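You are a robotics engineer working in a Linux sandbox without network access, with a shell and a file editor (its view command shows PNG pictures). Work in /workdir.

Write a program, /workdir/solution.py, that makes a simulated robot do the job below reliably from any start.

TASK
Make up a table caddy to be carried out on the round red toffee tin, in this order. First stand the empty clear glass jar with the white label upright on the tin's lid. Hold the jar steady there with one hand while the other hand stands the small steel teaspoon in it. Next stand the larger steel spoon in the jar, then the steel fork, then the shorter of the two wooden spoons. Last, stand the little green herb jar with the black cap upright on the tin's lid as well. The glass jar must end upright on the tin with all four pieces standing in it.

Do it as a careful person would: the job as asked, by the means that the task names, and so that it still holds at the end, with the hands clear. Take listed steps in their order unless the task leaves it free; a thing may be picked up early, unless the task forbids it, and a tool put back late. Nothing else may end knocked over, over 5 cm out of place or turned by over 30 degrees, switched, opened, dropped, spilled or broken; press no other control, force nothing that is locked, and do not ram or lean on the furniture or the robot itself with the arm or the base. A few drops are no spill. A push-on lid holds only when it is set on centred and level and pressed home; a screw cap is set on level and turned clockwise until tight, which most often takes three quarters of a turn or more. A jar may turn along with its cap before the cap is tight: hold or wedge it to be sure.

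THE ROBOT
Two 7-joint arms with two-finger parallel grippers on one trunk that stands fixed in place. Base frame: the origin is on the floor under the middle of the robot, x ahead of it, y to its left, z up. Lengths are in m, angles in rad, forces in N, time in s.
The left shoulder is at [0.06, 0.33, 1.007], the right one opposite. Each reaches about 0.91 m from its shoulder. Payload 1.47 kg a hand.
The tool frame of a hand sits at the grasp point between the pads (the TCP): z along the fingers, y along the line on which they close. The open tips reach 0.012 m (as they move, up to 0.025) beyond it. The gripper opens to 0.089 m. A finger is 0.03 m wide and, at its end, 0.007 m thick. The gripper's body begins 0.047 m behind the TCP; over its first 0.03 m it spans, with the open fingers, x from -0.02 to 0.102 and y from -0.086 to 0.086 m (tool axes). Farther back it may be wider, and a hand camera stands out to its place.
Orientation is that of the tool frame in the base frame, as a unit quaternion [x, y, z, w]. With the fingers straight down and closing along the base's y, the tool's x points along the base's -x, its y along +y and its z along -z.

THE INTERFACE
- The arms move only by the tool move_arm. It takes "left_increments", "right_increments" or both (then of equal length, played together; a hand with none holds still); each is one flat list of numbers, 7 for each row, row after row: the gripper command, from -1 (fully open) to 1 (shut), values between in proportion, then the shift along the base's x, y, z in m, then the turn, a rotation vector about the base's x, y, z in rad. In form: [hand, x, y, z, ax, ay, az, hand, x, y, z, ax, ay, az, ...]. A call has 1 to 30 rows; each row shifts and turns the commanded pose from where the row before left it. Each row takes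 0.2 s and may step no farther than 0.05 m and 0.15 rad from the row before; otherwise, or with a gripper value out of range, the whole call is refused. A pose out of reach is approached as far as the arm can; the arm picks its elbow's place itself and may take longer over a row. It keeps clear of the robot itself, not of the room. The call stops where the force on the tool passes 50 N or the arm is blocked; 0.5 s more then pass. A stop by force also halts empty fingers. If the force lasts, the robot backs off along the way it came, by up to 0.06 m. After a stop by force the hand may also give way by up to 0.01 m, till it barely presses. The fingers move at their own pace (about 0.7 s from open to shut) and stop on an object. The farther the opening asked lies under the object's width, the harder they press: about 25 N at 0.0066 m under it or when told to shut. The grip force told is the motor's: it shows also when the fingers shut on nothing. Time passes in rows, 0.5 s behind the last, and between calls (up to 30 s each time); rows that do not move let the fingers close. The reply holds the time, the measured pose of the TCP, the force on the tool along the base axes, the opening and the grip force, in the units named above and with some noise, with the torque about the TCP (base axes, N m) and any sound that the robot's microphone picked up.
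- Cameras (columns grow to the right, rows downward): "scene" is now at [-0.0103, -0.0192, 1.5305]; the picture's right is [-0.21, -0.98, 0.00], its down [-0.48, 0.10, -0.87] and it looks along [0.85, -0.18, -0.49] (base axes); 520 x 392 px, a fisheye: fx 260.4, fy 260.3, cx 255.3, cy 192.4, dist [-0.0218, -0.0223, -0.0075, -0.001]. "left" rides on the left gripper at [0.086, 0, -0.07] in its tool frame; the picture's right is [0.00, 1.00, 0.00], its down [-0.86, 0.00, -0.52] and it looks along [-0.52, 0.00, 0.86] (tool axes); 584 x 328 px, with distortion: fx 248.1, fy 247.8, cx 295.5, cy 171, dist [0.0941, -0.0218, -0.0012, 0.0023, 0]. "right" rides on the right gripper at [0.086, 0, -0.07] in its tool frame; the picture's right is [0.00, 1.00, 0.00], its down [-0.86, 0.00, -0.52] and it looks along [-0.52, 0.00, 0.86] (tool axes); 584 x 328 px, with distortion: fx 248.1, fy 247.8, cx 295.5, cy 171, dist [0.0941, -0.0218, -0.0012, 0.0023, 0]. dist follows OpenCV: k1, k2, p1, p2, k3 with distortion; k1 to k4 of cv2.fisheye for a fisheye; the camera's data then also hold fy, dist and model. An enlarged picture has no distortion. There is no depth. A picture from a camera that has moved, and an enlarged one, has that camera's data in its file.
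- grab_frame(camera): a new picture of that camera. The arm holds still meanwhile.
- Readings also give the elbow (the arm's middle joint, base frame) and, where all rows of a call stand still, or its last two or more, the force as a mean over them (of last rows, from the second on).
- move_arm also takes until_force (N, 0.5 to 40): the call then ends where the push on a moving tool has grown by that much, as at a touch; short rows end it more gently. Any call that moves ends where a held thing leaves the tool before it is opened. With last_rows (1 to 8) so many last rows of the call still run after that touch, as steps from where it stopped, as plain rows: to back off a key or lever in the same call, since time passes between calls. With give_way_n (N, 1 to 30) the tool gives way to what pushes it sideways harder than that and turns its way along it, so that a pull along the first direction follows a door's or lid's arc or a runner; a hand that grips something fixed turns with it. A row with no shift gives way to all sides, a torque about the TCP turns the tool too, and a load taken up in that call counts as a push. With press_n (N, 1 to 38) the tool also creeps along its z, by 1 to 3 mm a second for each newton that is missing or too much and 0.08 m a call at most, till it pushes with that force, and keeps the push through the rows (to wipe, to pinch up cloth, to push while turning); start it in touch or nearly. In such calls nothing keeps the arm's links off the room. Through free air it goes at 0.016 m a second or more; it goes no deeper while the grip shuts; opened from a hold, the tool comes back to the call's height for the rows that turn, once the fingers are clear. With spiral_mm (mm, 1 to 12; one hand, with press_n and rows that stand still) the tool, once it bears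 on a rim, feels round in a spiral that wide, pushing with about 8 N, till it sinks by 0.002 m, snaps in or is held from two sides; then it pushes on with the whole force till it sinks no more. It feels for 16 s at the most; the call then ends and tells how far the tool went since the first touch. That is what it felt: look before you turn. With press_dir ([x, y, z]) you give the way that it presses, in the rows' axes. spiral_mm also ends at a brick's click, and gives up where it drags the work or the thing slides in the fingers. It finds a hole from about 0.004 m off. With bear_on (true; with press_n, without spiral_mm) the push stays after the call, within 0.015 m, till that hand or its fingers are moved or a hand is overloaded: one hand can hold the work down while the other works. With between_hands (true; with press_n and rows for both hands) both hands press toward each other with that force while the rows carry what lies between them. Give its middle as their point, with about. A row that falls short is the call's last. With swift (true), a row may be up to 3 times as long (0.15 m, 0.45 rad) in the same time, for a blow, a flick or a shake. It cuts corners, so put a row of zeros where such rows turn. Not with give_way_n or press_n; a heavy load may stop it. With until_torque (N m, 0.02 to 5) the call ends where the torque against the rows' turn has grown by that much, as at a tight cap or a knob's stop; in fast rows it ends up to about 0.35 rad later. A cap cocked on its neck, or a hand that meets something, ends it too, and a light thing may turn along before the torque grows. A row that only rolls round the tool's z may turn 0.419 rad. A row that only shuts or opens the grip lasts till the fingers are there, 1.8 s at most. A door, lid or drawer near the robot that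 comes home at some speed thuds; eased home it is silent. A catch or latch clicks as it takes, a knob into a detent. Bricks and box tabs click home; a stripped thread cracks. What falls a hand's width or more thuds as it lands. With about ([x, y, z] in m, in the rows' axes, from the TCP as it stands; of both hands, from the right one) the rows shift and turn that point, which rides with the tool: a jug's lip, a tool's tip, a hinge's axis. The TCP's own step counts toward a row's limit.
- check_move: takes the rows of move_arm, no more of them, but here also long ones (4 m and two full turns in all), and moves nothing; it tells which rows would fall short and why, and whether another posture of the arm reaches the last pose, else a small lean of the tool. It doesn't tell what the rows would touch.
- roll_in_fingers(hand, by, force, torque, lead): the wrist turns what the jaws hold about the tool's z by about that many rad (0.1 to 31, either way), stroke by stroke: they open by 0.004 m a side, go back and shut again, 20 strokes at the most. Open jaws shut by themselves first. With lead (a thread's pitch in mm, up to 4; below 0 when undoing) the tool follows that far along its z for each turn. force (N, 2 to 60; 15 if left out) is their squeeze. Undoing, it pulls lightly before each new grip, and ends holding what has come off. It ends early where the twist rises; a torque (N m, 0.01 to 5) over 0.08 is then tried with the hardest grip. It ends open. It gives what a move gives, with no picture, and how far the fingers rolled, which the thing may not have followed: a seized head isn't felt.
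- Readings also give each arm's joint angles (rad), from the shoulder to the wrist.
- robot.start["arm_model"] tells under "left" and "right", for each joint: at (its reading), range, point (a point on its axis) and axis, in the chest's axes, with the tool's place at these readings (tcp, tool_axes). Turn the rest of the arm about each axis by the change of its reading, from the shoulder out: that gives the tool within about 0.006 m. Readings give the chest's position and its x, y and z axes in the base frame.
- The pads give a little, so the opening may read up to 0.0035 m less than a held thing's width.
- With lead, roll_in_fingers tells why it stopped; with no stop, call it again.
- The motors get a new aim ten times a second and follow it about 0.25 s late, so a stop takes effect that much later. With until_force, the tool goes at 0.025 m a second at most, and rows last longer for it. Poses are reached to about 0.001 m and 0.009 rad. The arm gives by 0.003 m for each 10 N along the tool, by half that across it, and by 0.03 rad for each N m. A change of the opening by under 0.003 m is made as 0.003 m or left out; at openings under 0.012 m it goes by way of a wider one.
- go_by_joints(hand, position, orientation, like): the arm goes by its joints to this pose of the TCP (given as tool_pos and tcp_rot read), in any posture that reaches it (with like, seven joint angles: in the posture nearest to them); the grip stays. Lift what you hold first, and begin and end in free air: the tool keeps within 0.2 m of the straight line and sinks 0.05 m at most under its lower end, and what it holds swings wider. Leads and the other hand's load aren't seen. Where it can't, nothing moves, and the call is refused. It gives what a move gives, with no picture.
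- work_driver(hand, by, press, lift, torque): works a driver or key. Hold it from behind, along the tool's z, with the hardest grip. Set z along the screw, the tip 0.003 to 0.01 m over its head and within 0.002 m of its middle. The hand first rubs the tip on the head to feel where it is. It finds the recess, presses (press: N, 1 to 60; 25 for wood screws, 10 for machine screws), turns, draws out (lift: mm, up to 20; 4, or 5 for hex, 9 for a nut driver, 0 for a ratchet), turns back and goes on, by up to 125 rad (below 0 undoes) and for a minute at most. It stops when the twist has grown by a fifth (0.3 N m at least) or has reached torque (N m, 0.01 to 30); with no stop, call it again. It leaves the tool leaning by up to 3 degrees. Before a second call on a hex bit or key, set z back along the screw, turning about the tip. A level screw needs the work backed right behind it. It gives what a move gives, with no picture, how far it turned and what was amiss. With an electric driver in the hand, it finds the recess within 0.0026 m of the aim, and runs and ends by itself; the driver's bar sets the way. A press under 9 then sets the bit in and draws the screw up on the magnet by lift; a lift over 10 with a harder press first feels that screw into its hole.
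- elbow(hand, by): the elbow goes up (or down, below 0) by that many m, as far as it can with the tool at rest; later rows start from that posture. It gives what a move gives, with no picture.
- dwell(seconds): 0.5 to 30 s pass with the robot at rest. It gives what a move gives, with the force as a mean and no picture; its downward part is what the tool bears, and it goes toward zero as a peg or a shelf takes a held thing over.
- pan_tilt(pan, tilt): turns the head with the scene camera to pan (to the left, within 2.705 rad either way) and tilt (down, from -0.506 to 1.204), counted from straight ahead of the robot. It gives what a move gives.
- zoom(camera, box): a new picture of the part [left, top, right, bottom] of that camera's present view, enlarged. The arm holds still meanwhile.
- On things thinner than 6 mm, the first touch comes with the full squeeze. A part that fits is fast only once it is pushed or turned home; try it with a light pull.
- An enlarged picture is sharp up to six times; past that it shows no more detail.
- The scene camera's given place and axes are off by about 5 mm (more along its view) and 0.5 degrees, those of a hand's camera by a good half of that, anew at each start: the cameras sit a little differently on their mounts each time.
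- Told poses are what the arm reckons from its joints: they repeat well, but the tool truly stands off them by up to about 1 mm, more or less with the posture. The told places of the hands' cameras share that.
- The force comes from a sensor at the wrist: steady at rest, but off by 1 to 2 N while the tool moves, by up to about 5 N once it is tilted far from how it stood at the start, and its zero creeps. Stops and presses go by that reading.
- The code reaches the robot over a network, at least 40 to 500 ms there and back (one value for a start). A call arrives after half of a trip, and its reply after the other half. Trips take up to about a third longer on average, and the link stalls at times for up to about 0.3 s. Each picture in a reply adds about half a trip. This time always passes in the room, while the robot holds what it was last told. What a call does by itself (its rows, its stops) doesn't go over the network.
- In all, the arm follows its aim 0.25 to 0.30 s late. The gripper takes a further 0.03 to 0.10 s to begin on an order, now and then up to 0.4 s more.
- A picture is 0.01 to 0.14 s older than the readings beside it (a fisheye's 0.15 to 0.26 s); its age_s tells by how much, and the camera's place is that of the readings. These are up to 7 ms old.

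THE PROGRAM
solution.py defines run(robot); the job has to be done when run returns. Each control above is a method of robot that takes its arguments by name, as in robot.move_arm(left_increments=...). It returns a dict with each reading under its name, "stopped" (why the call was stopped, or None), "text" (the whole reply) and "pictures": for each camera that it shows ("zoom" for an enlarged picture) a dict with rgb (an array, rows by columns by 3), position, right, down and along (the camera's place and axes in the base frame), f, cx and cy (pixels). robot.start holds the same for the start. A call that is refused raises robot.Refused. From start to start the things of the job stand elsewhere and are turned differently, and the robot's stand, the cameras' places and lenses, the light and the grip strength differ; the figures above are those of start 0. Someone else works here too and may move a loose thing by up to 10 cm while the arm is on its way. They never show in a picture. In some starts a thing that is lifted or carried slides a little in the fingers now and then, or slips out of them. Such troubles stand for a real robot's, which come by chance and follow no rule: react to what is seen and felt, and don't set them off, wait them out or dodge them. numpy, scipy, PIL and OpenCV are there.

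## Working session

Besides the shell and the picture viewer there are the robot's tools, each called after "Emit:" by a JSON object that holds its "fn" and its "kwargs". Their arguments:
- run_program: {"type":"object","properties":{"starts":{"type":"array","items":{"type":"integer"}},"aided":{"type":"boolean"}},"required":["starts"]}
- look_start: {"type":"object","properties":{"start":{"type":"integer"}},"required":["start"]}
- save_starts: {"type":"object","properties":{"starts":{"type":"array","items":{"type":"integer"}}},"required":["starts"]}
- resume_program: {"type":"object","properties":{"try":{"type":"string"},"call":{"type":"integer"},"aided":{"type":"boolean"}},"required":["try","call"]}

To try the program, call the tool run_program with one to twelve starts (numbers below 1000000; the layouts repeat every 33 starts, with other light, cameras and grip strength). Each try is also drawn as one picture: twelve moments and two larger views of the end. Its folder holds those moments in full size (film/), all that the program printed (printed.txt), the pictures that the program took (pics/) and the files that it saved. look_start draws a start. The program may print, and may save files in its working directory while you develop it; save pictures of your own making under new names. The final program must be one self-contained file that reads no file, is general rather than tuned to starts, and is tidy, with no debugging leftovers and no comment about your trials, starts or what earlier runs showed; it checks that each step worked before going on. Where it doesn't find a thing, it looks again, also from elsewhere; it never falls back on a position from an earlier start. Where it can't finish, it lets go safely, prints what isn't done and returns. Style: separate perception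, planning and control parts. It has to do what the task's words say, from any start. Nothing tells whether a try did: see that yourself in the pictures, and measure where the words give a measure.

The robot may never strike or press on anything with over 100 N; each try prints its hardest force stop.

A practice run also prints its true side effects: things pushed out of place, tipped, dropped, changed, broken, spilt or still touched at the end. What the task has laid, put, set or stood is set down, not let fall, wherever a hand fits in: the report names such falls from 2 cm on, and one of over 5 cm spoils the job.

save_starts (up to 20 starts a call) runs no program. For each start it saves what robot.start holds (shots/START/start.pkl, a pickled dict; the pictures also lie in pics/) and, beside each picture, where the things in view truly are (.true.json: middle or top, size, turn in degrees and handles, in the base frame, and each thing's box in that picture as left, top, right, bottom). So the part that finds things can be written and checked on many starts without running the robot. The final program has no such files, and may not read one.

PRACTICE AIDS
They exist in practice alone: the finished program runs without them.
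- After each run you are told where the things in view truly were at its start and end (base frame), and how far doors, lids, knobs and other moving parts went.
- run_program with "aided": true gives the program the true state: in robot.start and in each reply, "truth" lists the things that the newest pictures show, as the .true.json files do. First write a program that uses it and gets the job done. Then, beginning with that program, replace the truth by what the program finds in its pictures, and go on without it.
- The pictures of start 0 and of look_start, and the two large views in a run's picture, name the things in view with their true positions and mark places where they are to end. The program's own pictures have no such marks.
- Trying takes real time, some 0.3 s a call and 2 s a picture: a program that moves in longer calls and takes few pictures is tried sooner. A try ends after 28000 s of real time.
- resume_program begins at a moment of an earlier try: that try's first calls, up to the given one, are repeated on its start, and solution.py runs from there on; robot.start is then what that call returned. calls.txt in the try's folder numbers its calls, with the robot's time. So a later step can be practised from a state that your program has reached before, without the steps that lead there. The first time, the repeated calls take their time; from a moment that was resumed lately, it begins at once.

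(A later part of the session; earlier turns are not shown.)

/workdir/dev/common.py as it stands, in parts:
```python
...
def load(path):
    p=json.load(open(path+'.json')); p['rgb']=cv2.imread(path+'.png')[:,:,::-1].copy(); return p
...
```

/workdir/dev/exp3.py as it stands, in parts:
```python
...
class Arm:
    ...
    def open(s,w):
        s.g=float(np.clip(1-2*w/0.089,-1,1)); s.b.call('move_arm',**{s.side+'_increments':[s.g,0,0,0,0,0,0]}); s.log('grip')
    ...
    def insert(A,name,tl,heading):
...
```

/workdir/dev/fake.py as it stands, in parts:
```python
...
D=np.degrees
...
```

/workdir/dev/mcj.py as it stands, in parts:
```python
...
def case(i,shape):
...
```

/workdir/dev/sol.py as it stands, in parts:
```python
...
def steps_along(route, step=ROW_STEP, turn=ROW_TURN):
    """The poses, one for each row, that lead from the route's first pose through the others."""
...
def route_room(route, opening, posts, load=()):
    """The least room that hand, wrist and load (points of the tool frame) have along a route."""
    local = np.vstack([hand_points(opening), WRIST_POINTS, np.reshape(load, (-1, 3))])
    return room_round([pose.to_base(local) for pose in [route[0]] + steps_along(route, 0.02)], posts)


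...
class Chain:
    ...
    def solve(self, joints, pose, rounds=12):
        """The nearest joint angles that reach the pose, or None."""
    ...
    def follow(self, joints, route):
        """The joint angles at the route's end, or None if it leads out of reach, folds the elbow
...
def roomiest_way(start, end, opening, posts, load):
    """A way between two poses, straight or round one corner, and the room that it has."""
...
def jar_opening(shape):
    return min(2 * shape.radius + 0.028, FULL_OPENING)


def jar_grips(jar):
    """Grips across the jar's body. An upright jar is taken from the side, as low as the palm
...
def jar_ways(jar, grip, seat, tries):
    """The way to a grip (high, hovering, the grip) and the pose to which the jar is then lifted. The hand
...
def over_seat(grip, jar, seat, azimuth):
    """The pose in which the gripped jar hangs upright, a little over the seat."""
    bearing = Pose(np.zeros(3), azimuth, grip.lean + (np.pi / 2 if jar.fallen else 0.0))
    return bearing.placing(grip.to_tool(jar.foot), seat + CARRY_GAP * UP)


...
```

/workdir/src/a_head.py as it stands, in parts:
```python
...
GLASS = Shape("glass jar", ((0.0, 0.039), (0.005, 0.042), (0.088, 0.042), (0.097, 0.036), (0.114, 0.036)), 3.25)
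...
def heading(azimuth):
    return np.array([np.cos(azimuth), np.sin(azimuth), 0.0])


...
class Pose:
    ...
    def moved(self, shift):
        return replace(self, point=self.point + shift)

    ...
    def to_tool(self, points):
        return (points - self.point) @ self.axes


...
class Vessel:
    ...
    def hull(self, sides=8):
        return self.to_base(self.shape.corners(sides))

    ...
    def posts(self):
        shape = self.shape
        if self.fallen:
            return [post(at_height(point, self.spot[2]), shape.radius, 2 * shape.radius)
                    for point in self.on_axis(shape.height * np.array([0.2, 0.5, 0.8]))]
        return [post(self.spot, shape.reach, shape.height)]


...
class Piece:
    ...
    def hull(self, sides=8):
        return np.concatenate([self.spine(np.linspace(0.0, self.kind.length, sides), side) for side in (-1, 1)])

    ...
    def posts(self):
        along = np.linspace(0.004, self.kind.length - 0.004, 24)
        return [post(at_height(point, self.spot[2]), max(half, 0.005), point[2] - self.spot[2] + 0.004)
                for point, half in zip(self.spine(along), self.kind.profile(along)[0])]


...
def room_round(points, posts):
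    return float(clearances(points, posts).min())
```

```bash
cd /workdir; cat dev/mcj.py; cat dev/build.sh; cat dev/ed.py
```

```text
"""coverage of the jar planner for jars that have been moved"""
import os; os.environ['OMP_NUM_THREADS']='1'; os.environ['OPENBLAS_NUM_THREADS']='1'
from fake import *
from mc import clutter
import multiprocessing as mp,pickle
def unknown(o): return clutter(o)+[post(np.array([0.81,-0.146,0.91])+o+t*heading(deg(-114)),0.008,0.3) for t in np.linspace(-0.034,0.034,7)]
def case(i,shape):
    rng=np.random.default_rng(i); n=int(rng.integers(33)); F,c,S=setup(n); T=c.things; o=F.off; U=unknown(o); R=c.right
    if shape is HERB:
        T[GLASS]=Vessel(GLASS,glass_seat(T[TIN]),0.0)
        for j in KINDS: del T[j]; c.in_jar.append(j)
    base=T[shape]
    while True:
        j=replace(base,spot=base.spot+rng.uniform(0.03,0.1)*heading(rng.uniform(0,6.28)),yaw=base.yaw+rng.normal(0,0.3))
        if room_round(j.hull(16),c.posts(shape)+U)>0.002 and j.spot[0]-o[0]>0.365: break
    T[shape]=j; at(c,R,camera_over(j.spot,0.36) if shape is GLASS else R.rest)
    if shape is GLASS: seat=glass_seat(T[TIN]); B=deg([0,12,24,85,100])
    else: seat=herb_seat(T[TIN],T[GLASS],-1); B=azimuth_of(T[GLASS].spot-seat)+deg([0,15,-15])
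    return n,c,j,seat,B,U,o
def one(a):
    i,shape=a[0],{'g':GLASS,'h':HERB}[a[1]]; n,c,j,seat,B,U,o=case(i,shape); R=c.right; t0=time.time()
    p=plan_jar(R,j,seat,B,c.posts(shape),[])
    if p is None: at(c,R,R.rest); p=plan_jar(R,j,seat,B,c.posts(shape),[])
    if p is None: return i,n,j.spot-o,j.yaw,None,None,time.time()-t0
    g=p.reach[-1]
    return i,n,j.spot-o,j.yaw,(D(g.azimuth),D(g.lean),D(p.carry[-1].azimuth)),(route_room(p.reach,jar_opening(shape),c.posts(shape)),route_room(p.reach+p.carry,jar_opening(shape),U)),time.time()-t0
if __name__=='__main__':
    with mp.Pool(2) as P: O=P.map(one,[(i,sys.argv[1]) for i in range(int(sys.argv[2]))],4)
    pickle.dump(O,open('/tmp/mcj.pkl','wb'))
    print('none',sum(o[4] is None for o in O),'unknown hit',sum(o[4] is not None and o[5][1]<0 for o in O),'tight',sum(o[4] is not None and o[5][0]<0.004 for o in O),'of',len(O),'time',np.round(np.percentile([o[6] for o in O],[50,100]),1))
    im=np.full((1000,900,3),255,np.uint8); px=lambda p:(int(300-p[1]*1600),int(1500-p[0]*1600))
    for u in unknown(np.zeros(3))+[post([0.678,-0.062,0],0.034,0),post([0.48,-0.03,0],0.095,0)]: cv2.circle(im,px(u),int(u[2]*1600),(200,200,200),-1)
    cv2.line(im,px((0.345,-1)),px((0.345,1)),(0,0,0)); cv2.line(im,px((0,-0.241)),px((1,-0.241)),(0,0,0))
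    for o in O:
        col=(0,0,255) if o[4] is None else (255,100,0) if o[5][1]<0 else (0,170,0); a=o[3]%(np.pi/2) if o[4] is None else deg(o[4][0])
        cv2.line(im,px(o[2]),px(o[2]-0.012*heading(a)),col,1,cv2.LINE_AA); cv2.circle(im,px(o[2]),3,col,-1)
        if col!=(0,170,0): cv2.putText(im,str(o[0]),px(o[2]),0,0.4,col)
    cv2.imwrite('/workdir/dev/v.png',im[:700] if sys.argv[1]=='g' else im[400:])
#!/bin/bash
cd /workdir
see=$(ls src/b_*.py)
case $1 in
 aid) cat src/a_head.py $see dev/aid.py src/c_plan.py src/d_control.py src/e_job.py dev/logger.py > solution.py;;
 exp) cat src/a_head.py $see dev/aid.py src/c_plan.py src/d_control.py src/e_job.py $2 dev/logger.py > solution.py;;
 real) cat src/a_head.py $see src/c_plan.py src/d_control.py src/e_job.py $2 dev/logger.py > solution.py;;
 log) cat src/a_head.py $see src/c_plan.py src/d_control.py src/e_job.py dev/logger.py > solution.py;;
 final) cat src/a_head.py $see src/c_plan.py src/d_control.py src/e_job.py > solution.py;;
esac
python3 -m py_compile solution.py && cp solution.py dev/sol.py
def sub(path,old,new):
    path='/workdir/src/'+path; s=open(path).read(); assert s.count(old)==1,(path,old,s.count(old)); open(path,'w').write(s.replace(old,new))
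def between(path,a,b,new):
    path='/workdir/src/'+path; s=open(path).read(); i=s.index(a); j=s.index(b,i) if b else len(s); open(path,'w').write(s[:i]+new+s[j:])
```

```bash
cd /workdir; cat src/e_job.py
```

```text
# ======================================================================================
# The job
# ======================================================================================

STEPS = (GLASS, *KINDS, HERB)
TRIES_A_STEP, MOST_ROUNDS = 14, 55
WIDEST_HANDLE = 0.016     # a flat handle may also roll onto its edge in the fingers, and holds as well so
LOOK_HEIGHT = WORKTOP + 0.36
NEAR_LOOKOUTS = ((0.66, -0.15), (0.52, -0.16), (0.5, 0.22))
FAR_LOOKOUTS = ((0.68, -0.34), (0.48, -0.38), (0.42, -0.12), (0.5, 0.02), (0.48, 0.36))


class Caddy:
    """Each round looks at the worktop afresh and takes the first step that is not done."""

    def __init__(self, robot):
        self.link = Link(robot)
        self.left, self.right = Arm(self.link, "left"), Arm(self.link, "right")
        self.sight = Sight(self.link)
        self.things = {}          # where each thing was last seen, by its shape or kind
        self.seen = set()         # those that were seen in this round
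        self.in_jar = []          # the pieces that stand in the jar
        self.lid_view = None      # the head's view of the lid at the beginning of the round
        self.carried = None       # the piece that was picked up in the last round
        self.signs = set()        # what speaks for its being in the jar
        self.tries = []           # the step of each round
        self.holds = {step: [] for step in STEPS}       # the grips that have been tried
        self.handled = set()      # the jars that the fingers have been at, and that may so have fallen
        self.in_vain = []         # the sightings that have come to nothing since a thing was last in the fingers
        self.slid = set()         # the pieces that have been slid into the open

    # ---------------------------------------------------------------- what is known

    def others(self, what):
        return [thing for other, thing in self.things.items() if other is not what]

    def standing(self, but=None):
        """What has been seen in this round, other than cutlery."""
        return [thing for thing in self.others(but) if not isinstance(thing, Piece) and thing.what in self.seen]

    def posts(self, without=None):
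        """All known things but one as obstacles; for a piece, those that stand out over where it lies."""
        level = self.things[without].spot[2] if isinstance(without, Kind) else WORKTOP
        posts = [entry for thing in self.others(without) for entry in thing.posts() if entry[4] > level]
        return posts + (contents_posts(self.things[GLASS], self.in_jar) if self.in_jar else [])

    def note(self, thing):
        if thing is not None:
            self.things[thing.what] = thing
            self.seen.add(thing.what)

    def note_moved(self, kind):
        """The fingers have had the piece, so the sighting was true, and it may lie somewhere new."""
        self.things[kind] = replace(self.things[kind], is_new=True)
        self.in_vain.clear()

    def is_done(self, step):
        if isinstance(step, Kind):
            return step in self.in_jar
        if not {TIN, step} <= self.seen or not stands_on(self.things[step], self.things[TIN]):
            return False
        return step is HERB or bool(self.in_jar) or apart(self.things[GLASS].spot, glass_seat(self.things[TIN])) < 0.016

    def arms_for(self, spot):
        """The arm on that side of the tin, and the other one."""
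        middle = self.things[TIN].spot[1] if TIN in self.things else 0.0
        return (self.left, self.right) if spot[1] > middle + 0.04 else (self.right, self.left)

    def planned(self, purpose, planner, arm, *arguments):
        """A plan from where the arm is, or else from its rest posture."""
        plan = planner(arm, *arguments)
        if plan is None and not arm.is_parked:
            arm.park()
            plan = planner(arm, *arguments)
        if plan is None:
            raise NoWay(f"there is no way to {purpose}")
        return plan

    # ---------------------------------------------------------------- looking

    def survey(self):
        """Take stock with the head while both hands are out of the way."""
        self.sight.scan()
        self.seen, last_lid_view = set(), self.lid_view
        self.make_out(TIN)
        if not self.find(TIN):
            raise Setback("the toffee tin is not to be seen")
        self.clear_hands()
        self.note(find_rim(self.sight.head_views[0]))
        self.lid_view = self.sight.look_at_lid(self.things[TIN])
        for shape in (SALT, HERB, GLASS):
            self.make_out(shape, fallen=shape is HERB and shape in self.handled)
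        carried, self.carried = self.carried, None
        if carried and newly_in_jar(self.lid_view.against(last_lid_view), carried, self.things[GLASS]) > 0.42:
            self.add_sign(carried, "shows in the jar")

    def make_out(self, shape, fallen=False):
        """Note a vessel if this round's pictures show it. If it has not moved, its place is known better already."""
        known, vessel = self.things.get(shape), self.sight.vessel(shape, self.standing(shape), fallen, self.in_vain)
        self.note(known if known and vessel and agree(known, vessel, 0.005) else vessel)

    def add_sign(self, kind, sign):
        """A piece counts as standing in the jar once two things speak for it."""
        self.signs.add(sign)
        if len(self.signs) >= 2:
            self.in_jar.append(kind)
            self.things.pop(kind, None)
            self.signs = set()

    def go_over(self, arm, spot, height):
        """Bring the hand's camera to over a spot, with the other hand out of the way."""
        (self.left if arm is self.right else self.right).park()
        arm.set_opening(FULL_OPENING)
        arm.go(*self.planned("look from above", plan_look, arm, spot, height, self.posts()).reach)

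    def look_from(self, lookouts):
        """Tells whether any of them was in reach."""
        count = len(self.sight.hand_views)
        for spot in lookouts:
            arm, _ = self.arms_for(spot)
            with suppress(NoWay):
                self.go_over(arm, spot, LOOK_HEIGHT)
                self.sight.look_with(arm)
        return len(self.sight.hand_views) > count

    def make_out_pieces(self, wanted, anywhere):
        """Note the pieces that this round's pictures show; the wanted one only after a look from above it."""
        lying, vessels = {kind: self.things.get(kind) for kind in KINDS if kind not in self.in_jar}, self.standing()
        for _ in range(3):
            fits = self.sight.pieces(wanted, lying, vessels, anywhere, self.in_vain)
            rating, piece = fits.get(wanted, best_of([]))
            if rating < 0.0 or self.sight.has_been_over(piece.spot) or not self.look_from([piece.spot]):
                break
        for fit in fits.values():
            if self.sight.bears_out(fit, vessels):
                self.note(fit.thing)

    def find(self, what):
        """Look with the hands' cameras: where the thing was last seen, then from ever more lookouts.
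        The more sightings have come to nothing, the more widely it looks before it believes another."""
        last = [self.things[what].spot] if what in self.things else []
        doubts = min(sum(thing.what is what for thing in self.in_vain), 2)
        for stage, lookouts in enumerate((last, NEAR_LOOKOUTS, FAR_LOOKOUTS)):
            if what in self.seen or not len(lookouts):
                continue
            self.look_from(lookouts)
            if stage < doubts:
                continue
            if isinstance(what, Shape):
                self.make_out(what, fallen=what in self.handled)
            if isinstance(what, Kind) or not any(kind in self.things for kind in KINDS):
                self.make_out_pieces(what, anywhere=stage > 0)
        return what in self.seen

    def look_closely(self, arm, what, from_above=False):
        """The thing as the hand's camera sees it now, close to where it was."""
        thing = self.sight.close_look(arm, self.things[what], self.standing(what), from_above)
        if thing is None:
            raise Setback(f"the {what.name} is not where it was seen")
        return thing

    def look_down_on(self, arm, shape):
        jar = self.things[shape]
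        self.go_over(arm, jar.spot, max(jar.hull()[:, 2].max() + 0.2, LOOK_HEIGHT))
        self.note(self.look_closely(arm, shape, from_above=True))

    def check_tin(self, *arms):
        """An arm may hide the tin from the head, so its own camera looks too."""
        tin = self.things[TIN]
        views = [self.sight.close_up(tin.on_axis(0.1), 0.17), *map(self.sight.hand_view, arms)]
        if any(has_moved(view, tin) for view in views):
            raise Setback("the tin has moved")

    def check_glass(self, within):
        """Follow the jar on the lid if it has shifted by no more than that."""
        known = self.things[GLASS]
        before, now = refined(self.lid_view, known).thing, self.sight.on_lid_now(known, (self.left, self.right))
        shift = np.inf if now is None else min(apart(now.spot, known.spot), apart(now.spot, before.spot))
        if shift > within:
            raise Setback("the glass jar has moved")
        if shift > 0.007:
            self.note(now)

    def align_head(self):
        """Let a hand see the tin too, and take its word for where that is."""
        tin = self.things[TIN]
        self.go_over(self.right, tin.spot, LOOK_HEIGHT)
        truly = self.look_closely(self.right, TIN)
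        self.right.park()
        self.check_tin()
        self.sight.align_head(tin.on_axis(TIN.height), truly.on_axis(TIN.height))
        self.note(truly)

    # ---------------------------------------------------------------- the jars

    def correction(self, arm, shape):
        """How far a last look on the way in moves the grip. The glass jar all but fills the jaws, and
        its place is known better from above, so for it that look only tells whether it is still there."""
        shift = self.look_closely(arm, shape).spot - self.things[shape].spot
        return shift * (shape is not GLASS)

    def grip_jar(self, arm, shape, seat, bearings):
        """Take hold of the jar. Gives the way on, to over its seat."""
        self.in_vain.append(self.things[shape])
        if self.things[shape].period:
            self.look_down_on(arm, shape)
            self.in_vain.pop()
        plan = self.planned(f"the {shape.name}", plan_jar, arm, self.things[shape], seat, bearings,
                            self.posts(shape), self.holds[shape])
        high, hover, grip = plan.reach
        self.holds[shape].append(grip)
        self.handled.add(shape)
        arm.set_opening(jar_opening(shape))
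        arm.go(high)
        arm.clear_height = high.point[2]
        arm.creep(hover)
        shift = self.correction(arm, shape)
        arm.way_out = hover.point - grip.point
        arm.creep(hover.moved(shift), grip.moved(shift))
        self.in_vain.append(self.things[shape])
        arm.take(2 * shape.radius - 0.005, 2 * shape.radius + 0.004, shape.name)
        arm.way_out = None
        self.in_vain.clear()
        self.holds[shape].pop()
        return [arm.pose.moved(0.015 * UP), plan.carry[0].moved(shift), *plan.carry[1:]]

    def stand_jar(self, arm, shape, seat, bearings):
        """Bring the jar to over its seat and lower it till it meets the lid."""
        way = self.grip_jar(arm, shape, seat, bearings)
        arm.go(*way[:-2], step=0.022)
        arm.way_out = -0.07 * heading(way[-1].azimuth) if shape is HERB else None
        arm.go(*way[-2:], step=0.022)
        self.check_tin(arm)
        if not arm.feel(arm.pose.moved(-(CARRY_GAP + 0.012) * UP), force=4.0):
            raise Setback(f"the {shape.name} did not meet the lid")
        arm.let_go()
        arm.clear_height = LID + shape.height + 0.045
        self.things[shape] = Vessel(shape, seat, arm.pose.azimuth)

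    def stand_glass(self):
        arm, _ = self.arms_for(self.things[GLASS].spot)
        self.stand_jar(arm, GLASS, glass_seat(self.things[TIN]), -arm.sign * deg([0, 12, 24, 85, 100]))

    def stand_herb(self):
        arm, _ = self.arms_for(self.things[HERB].spot)
        glass = self.things[GLASS]
        seat = herb_seat(self.things[TIN], glass, arm.sign)
        self.stand_jar(arm, HERB, seat, azimuth_of(glass.spot - seat) + deg([0, 15, -15]))

    # ---------------------------------------------------------------- the cutlery

    def steady_glass(self, arm):
        high, back, grip = self.planned("steady the glass jar", plan_steadying, arm, self.things[GLASS]).reach
        arm.go(high)
        arm.raise_elbow()
        arm.go(back)
        self.sight.look_at_lid(self.things[TIN])
        self.check_glass(0.007)
        arm.way_out = -0.09 * heading(grip.azimuth)
        arm.creep(grip)
        arm.take(2 * GLASS.radius - 0.005, 2 * GLASS.radius + 0.004, GLASS.name)

    def hover_over(self, arm, kind, plan):
        """Go to over the piece, look at it once more, and give the hover and grip poses for it."""
        self.holds[kind].append(plan.pinch)
        arm.set_opening(PINCH_OPENING)
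        arm.go(plan.reach[0])
        arm.creep(plan.reach[1])
        self.note(self.look_closely(arm, kind))
        return plan.pinch.reach(self.things[kind], arm.pose.azimuth)

    def pinch_piece(self, arm, kind, plan):
        hover, grip = self.hover_over(arm, kind, plan)
        arm.feel(hover, grip.moved(-0.006 * UP))
        if arm.pose.point[2] > grip.point[2] + 0.01:
            raise Setback(f"the fingers did not get down beside the {kind.name}")
        arm.take(EMPTY_GAP, WIDEST_HANDLE, f"{kind.name}'s handle")
        self.note_moved(kind)

    def press_on_piece(self, arm, kind, plan):
        hover, press = self.hover_over(arm, kind, plan)
        arm.set_opening(0.0)
        if not arm.feel(hover, press.moved(-0.004 * UP)) or arm.pose.point[2] > press.point[2] + 0.022:
            raise Setback(f"the finger did not come down on the {kind.name}")
        self.note_moved(kind)

    def slide_into_the_open(self, arm, kind):
        is_free = self.sight.open_worktop(self.standing())
        plan = self.planned(f"the {kind.name}", plan_slide, arm, self.things[kind], self.posts(kind), is_free,
                            self.holds[kind])
        shift = plan.carry[0].point - plan.reach[-1].point
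        if plan.pinch.is_press:
            self.press_on_piece(arm, kind, plan)
            arm.move(arm.pose.moved(shift), step=0.008, press_n=4.0)
        else:
            self.pinch_piece(arm, kind, plan)
            arm.feel(arm.pose.moved(0.002 * UP), arm.pose.moved(0.002 * UP + shift), force=6.0)

    def pick_up_piece(self, arm, kind, plan):
        """Pinch the piece and bring it to beside the tin. Gives its middle line in the tool frame."""
        self.pinch_piece(arm, kind, plan)
        self.carried, self.signs = kind, set()
        arm.go(arm.pose.moved(0.015 * UP), arm.pose.at(plan.carry[0].point[2]), step=0.02)
        arm.go(*plan.carry[1:3])
        return plan.pinch.held_spine(self.things[kind])

    def fetch_teaspoon(self, arm, other, plan):
        """The other hand takes hold of the jar first, unless it would be in the way of the pinch."""
        self.look_down_on(other, GLASS)
        other.park()
        if apart(plan.reach[-1].point, self.things[GLASS].spot) > 0.13:
            self.steady_glass(other)
        spine = self.pick_up_piece(arm, TEASPOON, plan)
        if not other.trail:
            self.steady_glass(other)
        return spine

    def look_at_glass(self, other):
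        """A new view of the lid. The jar should be about where it was, unless the other hand holds it."""
        view = self.sight.look_at_lid(self.things[TIN])
        if not other.trail:
            self.check_glass(0.025)
        return view

    def bring_to_mouth(self, arm, other, kind, azimuth, spine):
        """Raise the piece and put its foot into the jar's mouth, in one move. Gives its middle line
        as the head then sees it in the fingers."""
        before = self.look_at_glass(other)
        arm.go(*way_into_mouth(self.things[GLASS], azimuth, spine), step=0.044, turn=0.14)
        rating, spine = fit_held(self.look_at_glass(other).against(before), arm.pose, kind, spine)
        if rating < 0.4:
            raise Setback(f"the {kind.name} is not to be seen in the fingers")
        if np.linalg.norm(spine[0, :2]) < GLASS.height - 0.025:
            raise Setback(f"the {kind.name} is held too short to reach the jar's floor")
        if apart(arm.pose.to_base(spine[0]), self.things[GLASS].spot) > 0.034:
            raise Setback(f"the {kind.name} has missed the jar's mouth")
        return spine

    def lower_into_jar(self, arm, kind, spine):
        """Feel down to the jar's floor, at another place if something is in the way. The hand does
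        not fit into the jar, so it is enough if the foot is near the floor when the fingers meet the rim."""
        azimuth = arm.pose.azimuth
        arm.way_out = -0.05 * heading(azimuth) + 0.02 * UP
        for is_retry, (mouth, *way) in enumerate(ways_to_floor(self.things[GLASS], azimuth, spine)):
            if is_retry:
                arm.go(mouth, step=0.015)
            arm.feel(*way)
            is_at_rim = arm.pose.point[2] < LID + GLASS.height + 0.028
            if arm.pose.to_base(spine[0])[2] < LID + (0.042 if is_at_rim else 0.03):
                return
        raise Setback(f"the {kind.name} did not go down to the jar's floor")

    def stand_piece(self, kind):
        self.in_vain.append(self.things[kind])
        arm, other = self.arms_for(self.things[kind].spot)
        other.park()
        if kind is TEASPOON:
            arm.park()
        try:
            plan = self.planned(f"the {kind.name}", plan_piece, arm, self.things[kind], self.things[GLASS],
                                self.posts(kind), 0.001 if kind in self.slid else 0.005, self.holds[kind])
        except NoWay:
            self.slid.add(kind)
            self.slide_into_the_open(arm, kind)
            return
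        spine = self.fetch_teaspoon(arm, other, plan) if kind is TEASPOON else self.pick_up_piece(arm, kind, plan)
        spine = self.bring_to_mouth(arm, other, kind, plan.carry[-1].azimuth, spine)
        try:
            self.lower_into_jar(arm, kind, spine)
            arm.let_go()
        finally:
            if not arm.trail:
                self.add_sign(kind, "left the fingers at the jar")

    # ---------------------------------------------------------------- the whole

    def clear_hands(self):
        """The hand that steadies the jar lets go last."""
        for arm in sorted((self.left, self.right), key=lambda arm: len(arm.trail) == 1):
            arm.park()

    def take_step(self, step):
        if isinstance(step, Kind) and not self.find(step):
            self.add_sign(step, "lies nowhere")
            if not self.is_done(step):
                raise Setback(f"the {step.name} is not to be seen")
        elif isinstance(step, Kind):
            self.stand_piece(step)
        elif step not in self.seen:
            raise Setback(f"the {step.name} is not to be seen")
        elif step is GLASS:
            self.stand_glass()
        else:
            self.stand_herb()

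    def play_round(self):
        """Tells whether there is more to be done, and hope of doing it."""
        self.clear_hands()
        self.survey()
        if self.sight.head_error is None:
            self.align_head()
            return True
        self.find(GLASS)
        self.find(HERB)
        step = next((step for step in STEPS if not self.is_done(step)), None)
        upset = step is GLASS and GLASS in self.seen and self.in_jar
        if step is None or upset or self.tries.count(step) >= TRIES_A_STEP:
            return False
        self.tries.append(step)
        self.take_step(step)
        return True

    def make(self):
        self.sight.turn_head()
        for _ in range(MOST_ROUNDS):
            try:
                if not self.play_round():
                    break
            except Setback as setback:
                print(f"Setback: {setback}.")
        with suppress(Setback):
            self.clear_hands()
        undone = [step.name for step in STEPS if not self.is_done(step)]
        print(f"Not in place: {', '.join(undone)}." if undone else "The caddy is made up.")


def run(robot):
    Caddy(robot).make()
```

```bash
cd /workdir; cat dev/fake.py; grep -n "def clutter" -A12 dev/mc.py; ls -d tries/* 2>/dev/null | tail -8; ls
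```

```text
"""kinematic stand-in for the robot: checks planning on all layouts offline"""
import sys,time
from common import *
import sol
from sol import *
from data import true
class Fake:
    class Refused(Exception): pass
    def __init__(s,n):
        s.start=start(n); s.T=truth(n)
        salt=np.array(s.T['short wooden spoon']['centre'])-[0.39,0.2,0.916]; s.off=salt
        s.T['salt canister']={'name':'salt canister','centre':(np.array([0.678,-0.062,0.981])+salt).tolist(),'yaw':0,'foot_top_z':[0.91,1.05]}
        s.start['truth']=list(s.T.values())
def setup(n):
    F=Fake(n); c=Caddy(F); S=c.sight
    for a in (c.left,c.right): a.pose=a.rest; c.link.readings[a.side+'_joint angles']=a.rest_joints
    c.things={w:true(dict(T=F.T),w) for w in (TIN,SALT,*STEPS)}
    def is_free(P):
        x,y=(P-F.off)[:,:2].T; return (x>0.37)&(y>-0.215)&(y<0.45)&(x<np.where(y<-0.12,0.76,0.57))
    c.things[Rim.what]=Rim(np.array([0.6,-0.242+F.off[1],0.91]))
    S.is_free=is_free; return F,c,S
def at(c,a,pose):
    q=a.chain.follow(a.rest_joints,[a.rest,pose]); a.pose=pose; c.link.readings[a.side+'_joint angles']=q
D=np.degrees
def plans(n):
    F,c,S=setup(n); T=c.things; out=[]; R=c.right
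    o=F.off; pot=[post(np.array([0.85,-0.175,0.91])+o,0.058,0.18),post(np.array([0.745,-0.047,0.91])+o,0.04,0.128)]+[post(np.array([0.81,-0.146,0.91])+o+t*heading(deg(-114)),0.008,0.3) for t in np.linspace(-0.034,0.034,7)]
    seat=glass_seat(T[TIN]); t0=time.time(); at(c,R,camera_over(T[GLASS].spot,0.36))
    p=plan_jar(R,T[GLASS],seat,deg([0,12,24,85,100]),c.posts(GLASS),[])
    if p: g=p.reach[-1]; out.append('gl %.0f>%.0f l%.0f h%.0f r%.0f pot%.0f v%d'%(D(g.azimuth),D(p.carry[-1].azimuth),D(g.lean),(g.point[2]-0.91)*1e3,1e3*route_room(p.reach,FULL_OPENING,c.posts(GLASS)),1e3*route_room(p.reach+p.carry,FULL_OPENING,pot),len(p.carry)))
    else: out.append('glass NONE')
    T[GLASS]=Vessel(GLASS,seat,p.carry[-1].azimuth if p else 0); at(c,R,R.rest)
    if not plan_steadying(c.left,T[GLASS]): out.append('NOHOLD')
    for k in KINDS:
        pc=T[k]; a=c.arms_for(pc.spot)[0]; at(c,a,a.rest); lk=plan_look(a,pc.spot,LOOK_HEIGHT,c.posts())
        if lk is None: out.append('NOLOOK')
        elif lk.merit<0.018: out.append('look%.0f'%(1e3*lk.reach[-1].point[2]))
        if k is not TEASPOON and lk: at(c,a,lk.reach[-1])
        p=plan_piece(a,pc,T[GLASS],c.posts(k),0.005,[]); txt=k.name[:2]
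        if p is None:
            sl=plan_slide(a,pc,c.posts(k),S.is_free,[])
            if sl:
                sh=sl.carry[0].point-sl.reach[-1].point; pc=T[k]=shifted(pc,sh); txt+=">%.0f,%.0f(%.0f %.0f %.0f)"%(sh[0]*1e3,sh[1]*1e3,sl.pinch.along*1e3,D(sl.pinch.lean),D(sl.pinch.turn)); p=plan_piece(a,pc,T[GLASS],c.posts(k),0.001,[])
            else: txt+=' NOSLIDE'
        out.append(txt+(' NONE' if p is None else '%s m%.0f h%.0f a%.0f>%.0f>%.0f'%(' L%.0f'%(100*p.pinch.lean) if p.pinch.lean else '',p.merit*1e3+12,(p.carry[0].point[2]-p.reach[-1].point[2])*100,*D([p.carry[i].azimuth for i in (0,2,4)]))))
        del T[k]; c.in_jar.append(k)
    at(c,R,R.rest); seat=herb_seat(T[TIN],T[GLASS],-1)
    p=plan_jar(R,T[HERB],seat,azimuth_of(T[GLASS].spot-seat)+deg([0,15,-15]),c.posts(HERB),[])
    out.append('he '+('NONE' if p is None else '%.0f>%.0f l%.0f h%.0f m%.0f'%(D(p.reach[-1].azimuth),D(p.carry[-1].azimuth),D(p.carry[-1].lean),(p.reach[-1].point[2]-0.91)*1e3,p.merit*1e3)))
    print(n,'|'.join(out),'%.0fs'%(time.time()-t0))
if __name__=='__main__':
    for n in (map(int,sys.argv[1:]) if sys.argv[1:] else range(33)): plans(n)
5:def clutter(o):
6-    P=[post(np.array([x,y,0.91])+o,0.02,0.045 if x<0.65 else 0.07) for x in(0.64,0.68) for y in np.arange(0.17,0.46,0.025)]
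7-    P+=[post(np.array([0.695,y,0.91])+o,0.02,0.12) for y in(0.03,0.055)]+[post(np.array([0.67,y,1.02])+o,0.03,0.08) for y in(0.02,0.045,0.07)]
8-    P+=[post(np.array([0.612,0.107,0.91])+o,0.025,0.036),post(np.array([0.85,-0.175,0.91])+o,0.058,0.18),post(np.array([0.745,-0.047,0.91])+o,0.04,0.128)]
9-    return P+[post(np.array([0.58,y,0.91])+o,0.025,0.025) for y in(0.33,0.36,0.39)]
10-def one(i):
11-    rng=np.random.default_rng(i); n=int(rng.integers(33)); F,c,S=setup(n); T=c.things; k=KINDS[i%4]; o=F.off; U=clutter(o)
12-    T[GLASS]=Vessel(GLASS,glass_seat(T[TIN]),0.0)
13-    for j in KINDS[:i%4]: del T[j]; c.in_jar.append(j)
14-    base=T[k]; mid=base.spot+([0.05,-0.03,0] if k is TEASPOON else 0)
15-    while True:
16-        far=rng.random()<0.5; p=Piece(k,(at_height(T[GLASS].spot,WORKTOP)+[0,(-1 if k is TEASPOON else 1)*0.17,0] if far else mid)+np.r_[rng.normal(0,0.06 if far else 0.03,2),0],rng.uniform(0,6.28) if far else base.yaw+rng.normal(0,0.5))
17-        if len(sys.argv)>2: p=Piece(k,at_height(T[TIN].spot,WORKTOP)+rng.uniform(0.1,0.2)*heading(rng.uniform(-1.3,1.3)),rng.uniform(0,6.28))
__pycache__
dev
pics
runs
shots
solution.py
src
start0
```

```bash
cd /workdir/dev; cat > /tmp/dg.py <<'E'
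import sys; sys.path.insert(0,'/workdir/dev')
from mcj import *
O=pickle.load(open('/tmp/mcj.pkl','rb'))
for o in O:
    if o[4] is not None: continue
    n,c,jar,seat,B,U,off=case(o[0],GLASS); R=c.right; posts=c.posts(GLASS); opening=jar_opening(GLASS)
    s=[]
    for grip in jar_grips(jar):
        if abs(D(grip.lean)-72)>1 and abs(D(grip.lean)-36)>1: continue
        reach,lifted=jar_ways(jar,grip,seat,0)
        r1,r2=route_room(reach,opening,posts),route_room([grip,lifted],opening,posts)
        rr=[]
        if min(r1,r2)>-0.002:
          for b in B:
            over=over_seat(grip,jar,seat,b); near=over.moved(-0.03*heading(b))
            way,room=roomiest_way(lifted,near,2*GLASS.radius,posts,grip.to_tool(jar.hull()))
            f=R.chain.follow(R.joints,[R.pose]+reach+[*way,over]) is not None
            rr.append('%.0f%s'%(room*1e3,'' if f else 'x'))
        s.append('a%.0f l%.0f %.0f/%.0f %s'%(D(grip.azimuth),D(grip.lean),r1*1e3,r2*1e3,','.join(rr)))
    print(o[0],np.round(o[2][:2],3),'gap %.0f'%(1e3*room_round(jar.hull(16),posts)),' | '.join(s))
E
python3 /tmp/dg.py; grep -n "def room_round" -B22 -A8 ../src/a_head.py; grep -n "def posts" -A10 ../src/a_head.py; grep -n "^GLASS\|^SALT\|^HERB\|^TIN" -A1 ../src/a_head.py
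```

```text
15 [ 0.739 -0.17 ] gap 22 a-90 l72 -29/-32  | a-90 l36 -5/-5  | a0 l72 -25/-25  | a0 l36 -12/-12  | a90 l72 31/32 12x,12x,12x,12x,12x | a90 l36 55/56 12x,12x,12x,12x,12x
33 [ 0.739 -0.15 ] gap 28 a-76 l72 -25/-29  | a-76 l36 -13/-15  | a14 l72 -7/-7  | a14 l36 -13/-13  | a104 l72 26/26 12x,12x,10x,12x,12x | a104 l36 41/42 12x,12x,10x,12x,12x
48 [ 0.727 -0.165] gap 27 a-87 l72 -24/-27  | a-87 l36 -7/-7  | a3 l72 -25/-25  | a3 l36 -13/-13  | a93 l72 28/28 12x,12x,12x,12x,12x | a93 l36 47/47 12x,12x,12x,12x,12x
52 [ 0.735 -0.155] gap 30 a-88 l72 -33/-27  | a-88 l36 -9/-7  | a2 l72 -31/-31  | a2 l36 -19/-19  | a92 l72 26/26 12x,12x,12x,12x,12x | a92 l36 44/44 12x,12x,12x,12x,12x
54 [ 0.743 -0.136] gap 20 a-69 l72 -25/-25  | a-69 l36 -16/-16  | a21 l72 -10/-10  | a21 l36 -17/-17  | a111 l72 26/26 6x,7x,7x,9x,9x | a111 l36 36/37 6x,7x,7x,9x,9x
55 [ 0.693 -0.148] gap 11 a-78 l72 -30/-30  | a-78 l36 -19/-18  | a12 l72 -14/-14  | a12 l36 -6/-6  | a102 l72 26/26 12x,12x,10x,11x,11x | a102 l36 33/33 12x,12x,10x,11x,11x
59 [ 0.746 -0.135] gap 22 a-75 l72 -27/-28  | a-75 l36 -13/-13  | a15 l72 -20/-20  | a15 l36 -21/-21  | a105 l72 26/26 6x,6x,7x,9x,9x | a105 l36 37/38 6x,6x,7x,9x,9x
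101 [ 0.74  -0.177] gap 14 a-87 l72 -30/-22  | a-87 l36 -3/-2  | a3 l72 -24/-24  | a3 l36 -3/-3  | a93 l72 36/36 12x,12x,12x,12x,12x | a93 l36 61/61 12x,12x,12x,12x,12x
102 [ 0.717 -0.134] gap 7 a-67 l72 -26/-26  | a-67 l36 -19/-18  | a23 l72 -10/-10  | a23 l36 -14/-14  | a113 l72 26/26 -0x,-0x,-0x,-2x,-0x | a113 l36 31/31 -0x,-0x,-0x,-2x,-0x
121 [ 0.711 -0.138] gap 6 a-56 l72 -23/-23  | a-56 l36 -19/-19  | a34 l72 -3/-3  | a34 l36 -6/-6  | a124 l72 26/27 -0x,-0x,-0x,-0x,-0x | a124 l36 31/30 -0x,-0x,-0x,-0x,-0x
123 [ 0.702 -0.147] gap 13 a-81 l72 -25/-29  | a-81 l36 -23/-24  | a9 l72 -18/-18  | a9 l36 -11/-11  | a99 l72 26/26 8x,9x,10x,10x,10x | a99 l36 33/33 8x,9x,10x,10x,10x
129 [ 0.735 -0.13 ] gap 8 a-105 l72 -29/-31  | a-105 l36 -24/-23  | a-15 l72 -39/-39  | a-15 l36 -22/-22  | a75 l72 13/12 -8,-6,-6,-6,-6 | a75 l36 10/9 -8,-6,-6,-6,-6
131 [ 0.736 -0.173] gap 18 a-85 l72 -28/-24  | a-85 l36 -5/-5  | a5 l72 -19/-19  | a5 l36 -6/-6  | a95 l72 32/32 12x,12x,12x,12x,12x | a95 l36 56/57 12x,12x,12x,12x,12x
153 [ 0.729 -0.143] gap 17 a-81 l72 -23/-29  | a-81 l36 -12/-12  | a9 l72 -25/-25  | a9 l36 -21/-21  | a99 l72 26/26 10x,10x,10x,10x,10x | a99 l36 35/35 10x,10x,10x,10x,10x
168 [ 0.711 -0.136] gap 2 a-44 l72 -39/-39  | a-44 l36 -22/-22  | a46 l72 -2/-2  | a46 l36 -4/-4 
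174 [ 0.72  -0.148] gap 18 a-78 l72 -29/-28  | a-78 l36 -26/-25  | a12 l72 -25/-25  | a12 l36 -15/-15  | a102 l72 26/26 11x,12x,12x,12x,12x | a102 l36 35/35 11x,12x,12x,12x,12x
185 [ 0.715 -0.139] gap 9 a-74 l72 -21/-30  | a-74 l36 -21/-22  | a16 l72 -7/-7  | a16 l36 -16/-16  | a106 l72 26/26 3x,1x,3x,3x,3x | a106 l36 31/32 3x,1x,3x,3x,3x
291-def agree(first, second, within):
292-    """Whether two sightings show a thing in the same place and stance."""
293-    return first.fallen == second.fallen and np.linalg.norm(first.spot - second.spot) < within
294-
295-
296-def stands_on(thing, tin):
297-    """Whether a vessel is upright and wholly on the tin's lid."""
298-    return (not thing.fallen and thing.spot[2] == LID
299-            and apart(thing.spot, tin.spot) + thing.shape.radius < TIN.radius + 0.003)
300-
301-
302-def clearances(points, posts):
303-    """Each point's distance from the obstacles and the cupboards overhead."""
304-    points = np.reshape(points, (-1, 3))
305-    x, y, radius, bottom, top = np.reshape(posts, (-1, 5)).T
306-    out = np.hypot(points[:, :1] - x, points[:, 1:2] - y) - radius
307-    over = np.maximum(points[:, 2:] - top, bottom - points[:, 2:])
308-    distance = np.hypot(np.maximum(out, 0), np.maximum(over, 0)) + np.minimum(np.maximum(out, over), 0)
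309-    return np.minimum(distance.min(1, initial=np.inf),
310-                      np.maximum(CUPBOARD_FRONT - points[:, 0], CUPBOARD_BOTTOM - points[:, 2]))
311-
312-
313:def room_round(points, posts):
314-    return float(clearances(points, posts).min())
229:    def posts(self):
230-        shape = self.shape
231-        if self.fallen:
232-            return [post(at_height(point, self.spot[2]), shape.radius, 2 * shape.radius)
233-                    for point in self.on_axis(shape.height * np.array([0.2, 0.5, 0.8]))]
234-        return [post(self.spot, shape.reach, shape.height)]
235-
236-
237-@dataclass(frozen=True, eq=False)
238-class Piece:
239-    """A lying piece at its spot (the point of the surface under its middle). Its foot points to the yaw."""
--
267:    def posts(self):
268-        along = np.linspace(0.004, self.kind.length - 0.004, 24)
269-        return [post(at_height(point, self.spot[2]), max(half, 0.005), point[2] - self.spot[2] + 0.004)
270-                for point, half in zip(self.spine(along), self.kind.profile(along)[0])]
271-
272-
273-@dataclass(frozen=True, eq=False)
274-class Rim:
275-    """The hob's left edge. It runs along x through the spot, and stands a little proud of the worktop."""
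276-    spot: np.ndarray
277-    what = "hob's rim"
--
283:    def posts(self):
284-        return [post(self.spot + [x, 0.0, 0.0], 0.008, 0.004) for x in np.arange(-0.2, 0.2, 0.012)]
285-
286-
287-def shifted(thing, shift):
288-    return replace(thing, spot=thing.spot + shift)
289-
290-
291-def agree(first, second, within):
292-    """Whether two sightings show a thing in the same place and stance."""
293-    return first.fallen == second.fallen and np.linalg.norm(first.spot - second.spot) < within
64:TIN = Shape("toffee tin", ((0.0, 0.093), (0.078, 0.095)))
65:GLASS = Shape("glass jar", ((0.0, 0.039), (0.005, 0.042), (0.088, 0.042), (0.097, 0.036), (0.114, 0.036)), 3.25)
66:HERB = Shape("herb jar", ((0.0, 0.0195), (0.068, 0.0195), (0.078, 0.017), (0.098, 0.017)))
67:SALT = Shape("salt canister", ((0.0, 0.033), (0.145, 0.034)))
68-LID = WORKTOP + TIN.height
```

```bash
cd /workdir; ls runs | tail -5; ls runs/026_start240 runs/026_start240/pics | head -70
```

```text
025_start248
025_start250
026_start213
026_start230
026_start240
runs/026_start240:
calls.txt
film
film.png
log.jsonl
pics
printed.txt
solution.py

runs/026_start240/pics:
000_left.json
000_left.png
000_right.json
000_right.png
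000_scene.json
000_scene.png
002_scene.json
002_scene.png
008_zoom.json
008_zoom.png
009_zoom.json
009_zoom.png
010_zoom.json
010_zoom.png
013_zoom.json
013_zoom.png
015_zoom.json
015_zoom.png
016_zoom.json
016_zoom.png
017_zoom.json
017_zoom.png
019_zoom.json
019_zoom.png
022_zoom.json
022_zoom.png
024_zoom.json
024_zoom.png
028_zoom.json
028_zoom.png
032_zoom.json
032_zoom.png
036_zoom.json
036_zoom.png
040_zoom.json
040_zoom.png
041_zoom.json
041_zoom.png
042_zoom.json
042_zoom.png
045_zoom.json
045_zoom.png
048_zoom.json
048_zoom.png
052_zoom.json
052_zoom.png
053_zoom.json
053_zoom.png
054_zoom.json
054_zoom.png
057_zoom.json
057_zoom.png
059_zoom.json
059_zoom.png
062_zoom.json
062_zoom.png
063_zoom.json
063_zoom.png
064_zoom.json
064_zoom.png
```

```bash
cd /workdir/dev; cat > /tmp/dg2.py <<'E'
import sys; sys.path.insert(0,'/workdir/dev')
from mcj import *
np.set_printoptions(precision=2,suppress=True,linewidth=150)
def where(R,route):
    q=R.joints
    for leg,(a,b) in enumerate(zip(route,route[1:])):
        S=steps_along([a,b])
        for k,p in enumerate(S):
            b4,q=q,R.chain.solve(q,p)
            if q is None: return 'leg%d %d/%d unsolved %s %s'%(leg,k,len(S),b4,p.point)
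            if q[3]>R.chain.limits[3,1]-0.06: return 'leg%d elbow'%leg
            if (np.abs(q-b4)>[1,1,1,.45,.45,.45,.45]).any(): return 'leg%d %d/%d spin %s -> %s az%.0f l%.0f'%(leg,k,len(S),b4,q,D(p.azimuth),D(p.lean))
    return 'ok %s'%q
for i in (15,33,52,55,123):
    n,c,jar,seat,B,U,off=case(i,GLASS); R=c.right; posts=c.posts(GLASS); opening=jar_opening(GLASS)
    print(i,n,jar.spot,R.chain.limits.T if i==15 else '')
    for grip in jar_grips(jar):
        if D(grip.azimuth)<60: continue
        reach,lifted=jar_ways(jar,grip,seat,0)
        for b in B[[0,3]]:
            over=over_seat(grip,jar,seat,b); near=over.moved(-0.03*heading(b))
            way,room=roomiest_way(lifted,near,2*GLASS.radius,posts,grip.to_tool(jar.hull()))
            print('  a%.0f l%.0f b%.0f'%(D(grip.azimuth),D(grip.lean),D(b)),where(R,[R.pose]+reach+[*way,over]))
E
python3 /tmp/dg2.py
```

```text
15 30 [ 0.79 -0.22  0.91] [[-3.05 -2.02 -3.05 -0.05 -3.05 -1.66 -3.05]
 [ 3.05  2.06  3.05  3.16  3.05  3.11  3.05]]
  a90 l72 b0 leg0 11/14 unsolved [-0.47  0.83  0.57  0.86  0.69  1.3  -1.47] [ 0.78 -0.28  1.12]
  a90 l72 b85 leg0 11/14 unsolved [-0.47  0.83  0.57  0.86  0.69  1.3  -1.47] [ 0.78 -0.28  1.12]
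  a90 l62 b0 leg0 11/14 unsolved [-0.38  0.88  0.53  0.69  0.54  1.39 -1.36] [ 0.78 -0.28  1.12]
  a90 l62 b85 leg0 11/14 unsolved [-0.38  0.88  0.53  0.69  0.54  1.39 -1.36] [ 0.78 -0.28  1.12]
  a90 l50 b0 leg0 9/13 unsolved [-0.32  0.74  0.45  0.82  0.4   1.29 -1.17] [ 0.78 -0.27  1.13]
  a90 l50 b85 leg0 9/13 unsolved [-0.32  0.74  0.45  0.82  0.4   1.29 -1.17] [ 0.78 -0.27  1.13]
  a90 l36 b0 leg0 8/13 unsolved [-0.19  0.76  0.37  0.69  0.22  1.36 -0.94] [ 0.78 -0.25  1.13]
  a90 l36 b85 leg0 8/13 unsolved [-0.19  0.76  0.37  0.69  0.22  1.36 -0.94] [ 0.78 -0.25  1.13]
33 29 [ 0.69 -0.1   0.91] 
  a104 l72 b0 leg0 15/16 unsolved [-0.32  0.9   0.51  0.79  0.81  1.65 -1.65] [ 0.71 -0.17  1.11]
  a104 l72 b85 leg0 15/16 unsolved [-0.32  0.9   0.51  0.79  0.81  1.65 -1.65] [ 0.71 -0.17  1.11]
  a104 l62 b0 leg0 15/16 unsolved [-0.28  0.91  0.55  0.69  0.63  1.66 -1.56] [ 0.7  -0.17  1.11]
  a104 l62 b85 leg0 15/16 unsolved [-0.28  0.91  0.55  0.69  0.63  1.66 -1.56] [ 0.7  -0.17  1.11]
  a104 l50 b0 leg0 14/15 unsolved [-0.19  0.93  0.58  0.53  0.4   1.71 -1.46] [ 0.7  -0.16  1.11]
  a104 l50 b85 leg0 14/15 unsolved [-0.19  0.93  0.58  0.53  0.4   1.71 -1.46] [ 0.7  -0.16  1.11]
  a104 l36 b0 leg0 13/15 unsolved [-0.17  0.75  0.59  0.75  0.21  1.57 -1.32] [ 0.7  -0.14  1.12]
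  a104 l36 b85 leg0 13/15 unsolved [-0.17  0.75  0.59  0.75  0.21  1.57 -1.32] [ 0.7  -0.14  1.12]
52 31 [ 0.74 -0.15  0.91] 
  a92 l72 b0 leg0 14/15 unsolved [-0.44  0.83  0.54  0.92  0.82  1.48 -1.64] [ 0.74 -0.23  1.11]
  a92 l72 b85 leg0 14/15 unsolved [-0.44  0.83  0.54  0.92  0.82  1.48 -1.64] [ 0.74 -0.23  1.11]
  a92 l62 b0 leg0 13/14 unsolved [-0.39  0.82  0.54  0.85  0.66  1.49 -1.54] [ 0.74 -0.22  1.11]
  a92 l62 b85 leg0 13/14 unsolved [-0.39  0.82  0.54  0.85  0.66  1.49 -1.54] [ 0.74 -0.22  1.11]
  a92 l50 b0 leg0 13/14 unsolved [-0.29  0.87  0.54  0.65  0.44  1.57 -1.41] [ 0.74 -0.22  1.11]
  a92 l50 b85 leg0 13/14 unsolved [-0.29  0.87  0.54  0.65  0.44  1.57 -1.41] [ 0.74 -0.22  1.11]
  a92 l36 b0 leg0 11/13 unsolved [-0.2   0.77  0.5   0.71  0.24  1.51 -1.22] [ 0.73 -0.2   1.12]
  a92 l36 b85 leg0 11/13 unsolved [-0.2   0.77  0.5   0.71  0.24  1.51 -1.22] [ 0.73 -0.2   1.12]
55 31 [ 0.69 -0.15  0.91] 
  a102 l72 b0 leg0 15/16 unsolved [-0.32  0.87  0.32  0.78  0.95  1.73 -1.69] [ 0.71 -0.22  1.11]
  a102 l72 b85 leg0 15/16 unsolved [-0.32  0.87  0.32  0.78  0.95  1.73 -1.69] [ 0.71 -0.22  1.11]
  a102 l62 b0 leg0 14/15 unsolved [-0.3   0.86  0.36  0.72  0.77  1.71 -1.63] [ 0.71 -0.21  1.11]
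  a102 l62 b85 leg0 14/15 unsolved [-0.3   0.86  0.36  0.72  0.77  1.71 -1.63] [ 0.71 -0.21  1.11]
  a102 l50 b0 leg0 14/15 unsolved [-0.23  0.88  0.41  0.58  0.55  1.74 -1.53] [ 0.7  -0.21  1.11]
  a102 l50 b85 leg0 14/15 unsolved [-0.23  0.88  0.41  0.58  0.55  1.74 -1.53] [ 0.7  -0.21  1.11]
  a102 l36 b0 leg0 13/15 unsolved [-0.2   0.7   0.42  0.8   0.34  1.59 -1.4 ] [ 0.7  -0.19  1.12]
  a102 l36 b85 leg0 13/15 unsolved [-0.2   0.7   0.42  0.8   0.34  1.59 -1.4 ] [ 0.7  -0.19  1.12]
123 0 [ 0.75 -0.2   0.91] 
  a99 l72 b0 leg0 12/15 unsolved [-0.43  0.83  0.5   0.84  0.76  1.45 -1.55] [ 0.76 -0.26  1.12]
  a99 l72 b85 leg0 12/15 unsolved [-0.43  0.83  0.5   0.84  0.76  1.45 -1.55] [ 0.76 -0.26  1.12]
  a99 l62 b0 leg0 12/15 unsolved [-0.36  0.86  0.49  0.7   0.6   1.5  -1.45] [ 0.76 -0.26  1.12]
  a99 l62 b85 leg0 12/15 unsolved [-0.36  0.86  0.49  0.7   0.6   1.5  -1.45] [ 0.76 -0.26  1.12]
  a99 l50 b0 leg0 11/15 unsolved [-0.32  0.72  0.45  0.84  0.46  1.39 -1.31] [ 0.75 -0.24  1.13]
  a99 l50 b85 leg0 11/15 unsolved [-0.32  0.72  0.45  0.84  0.46  1.39 -1.31] [ 0.75 -0.24  1.13]
  a99 l36 b0 leg0 10/14 unsolved [-0.19  0.81  0.41  0.59  0.26  1.53 -1.15] [ 0.75 -0.23  1.13]
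  a99 l36 b85 leg0 10/14 unsolved [-0.19  0.81  0.41  0.59  0.26  1.53 -1.15] [ 0.75 -0.23  1.13]
```

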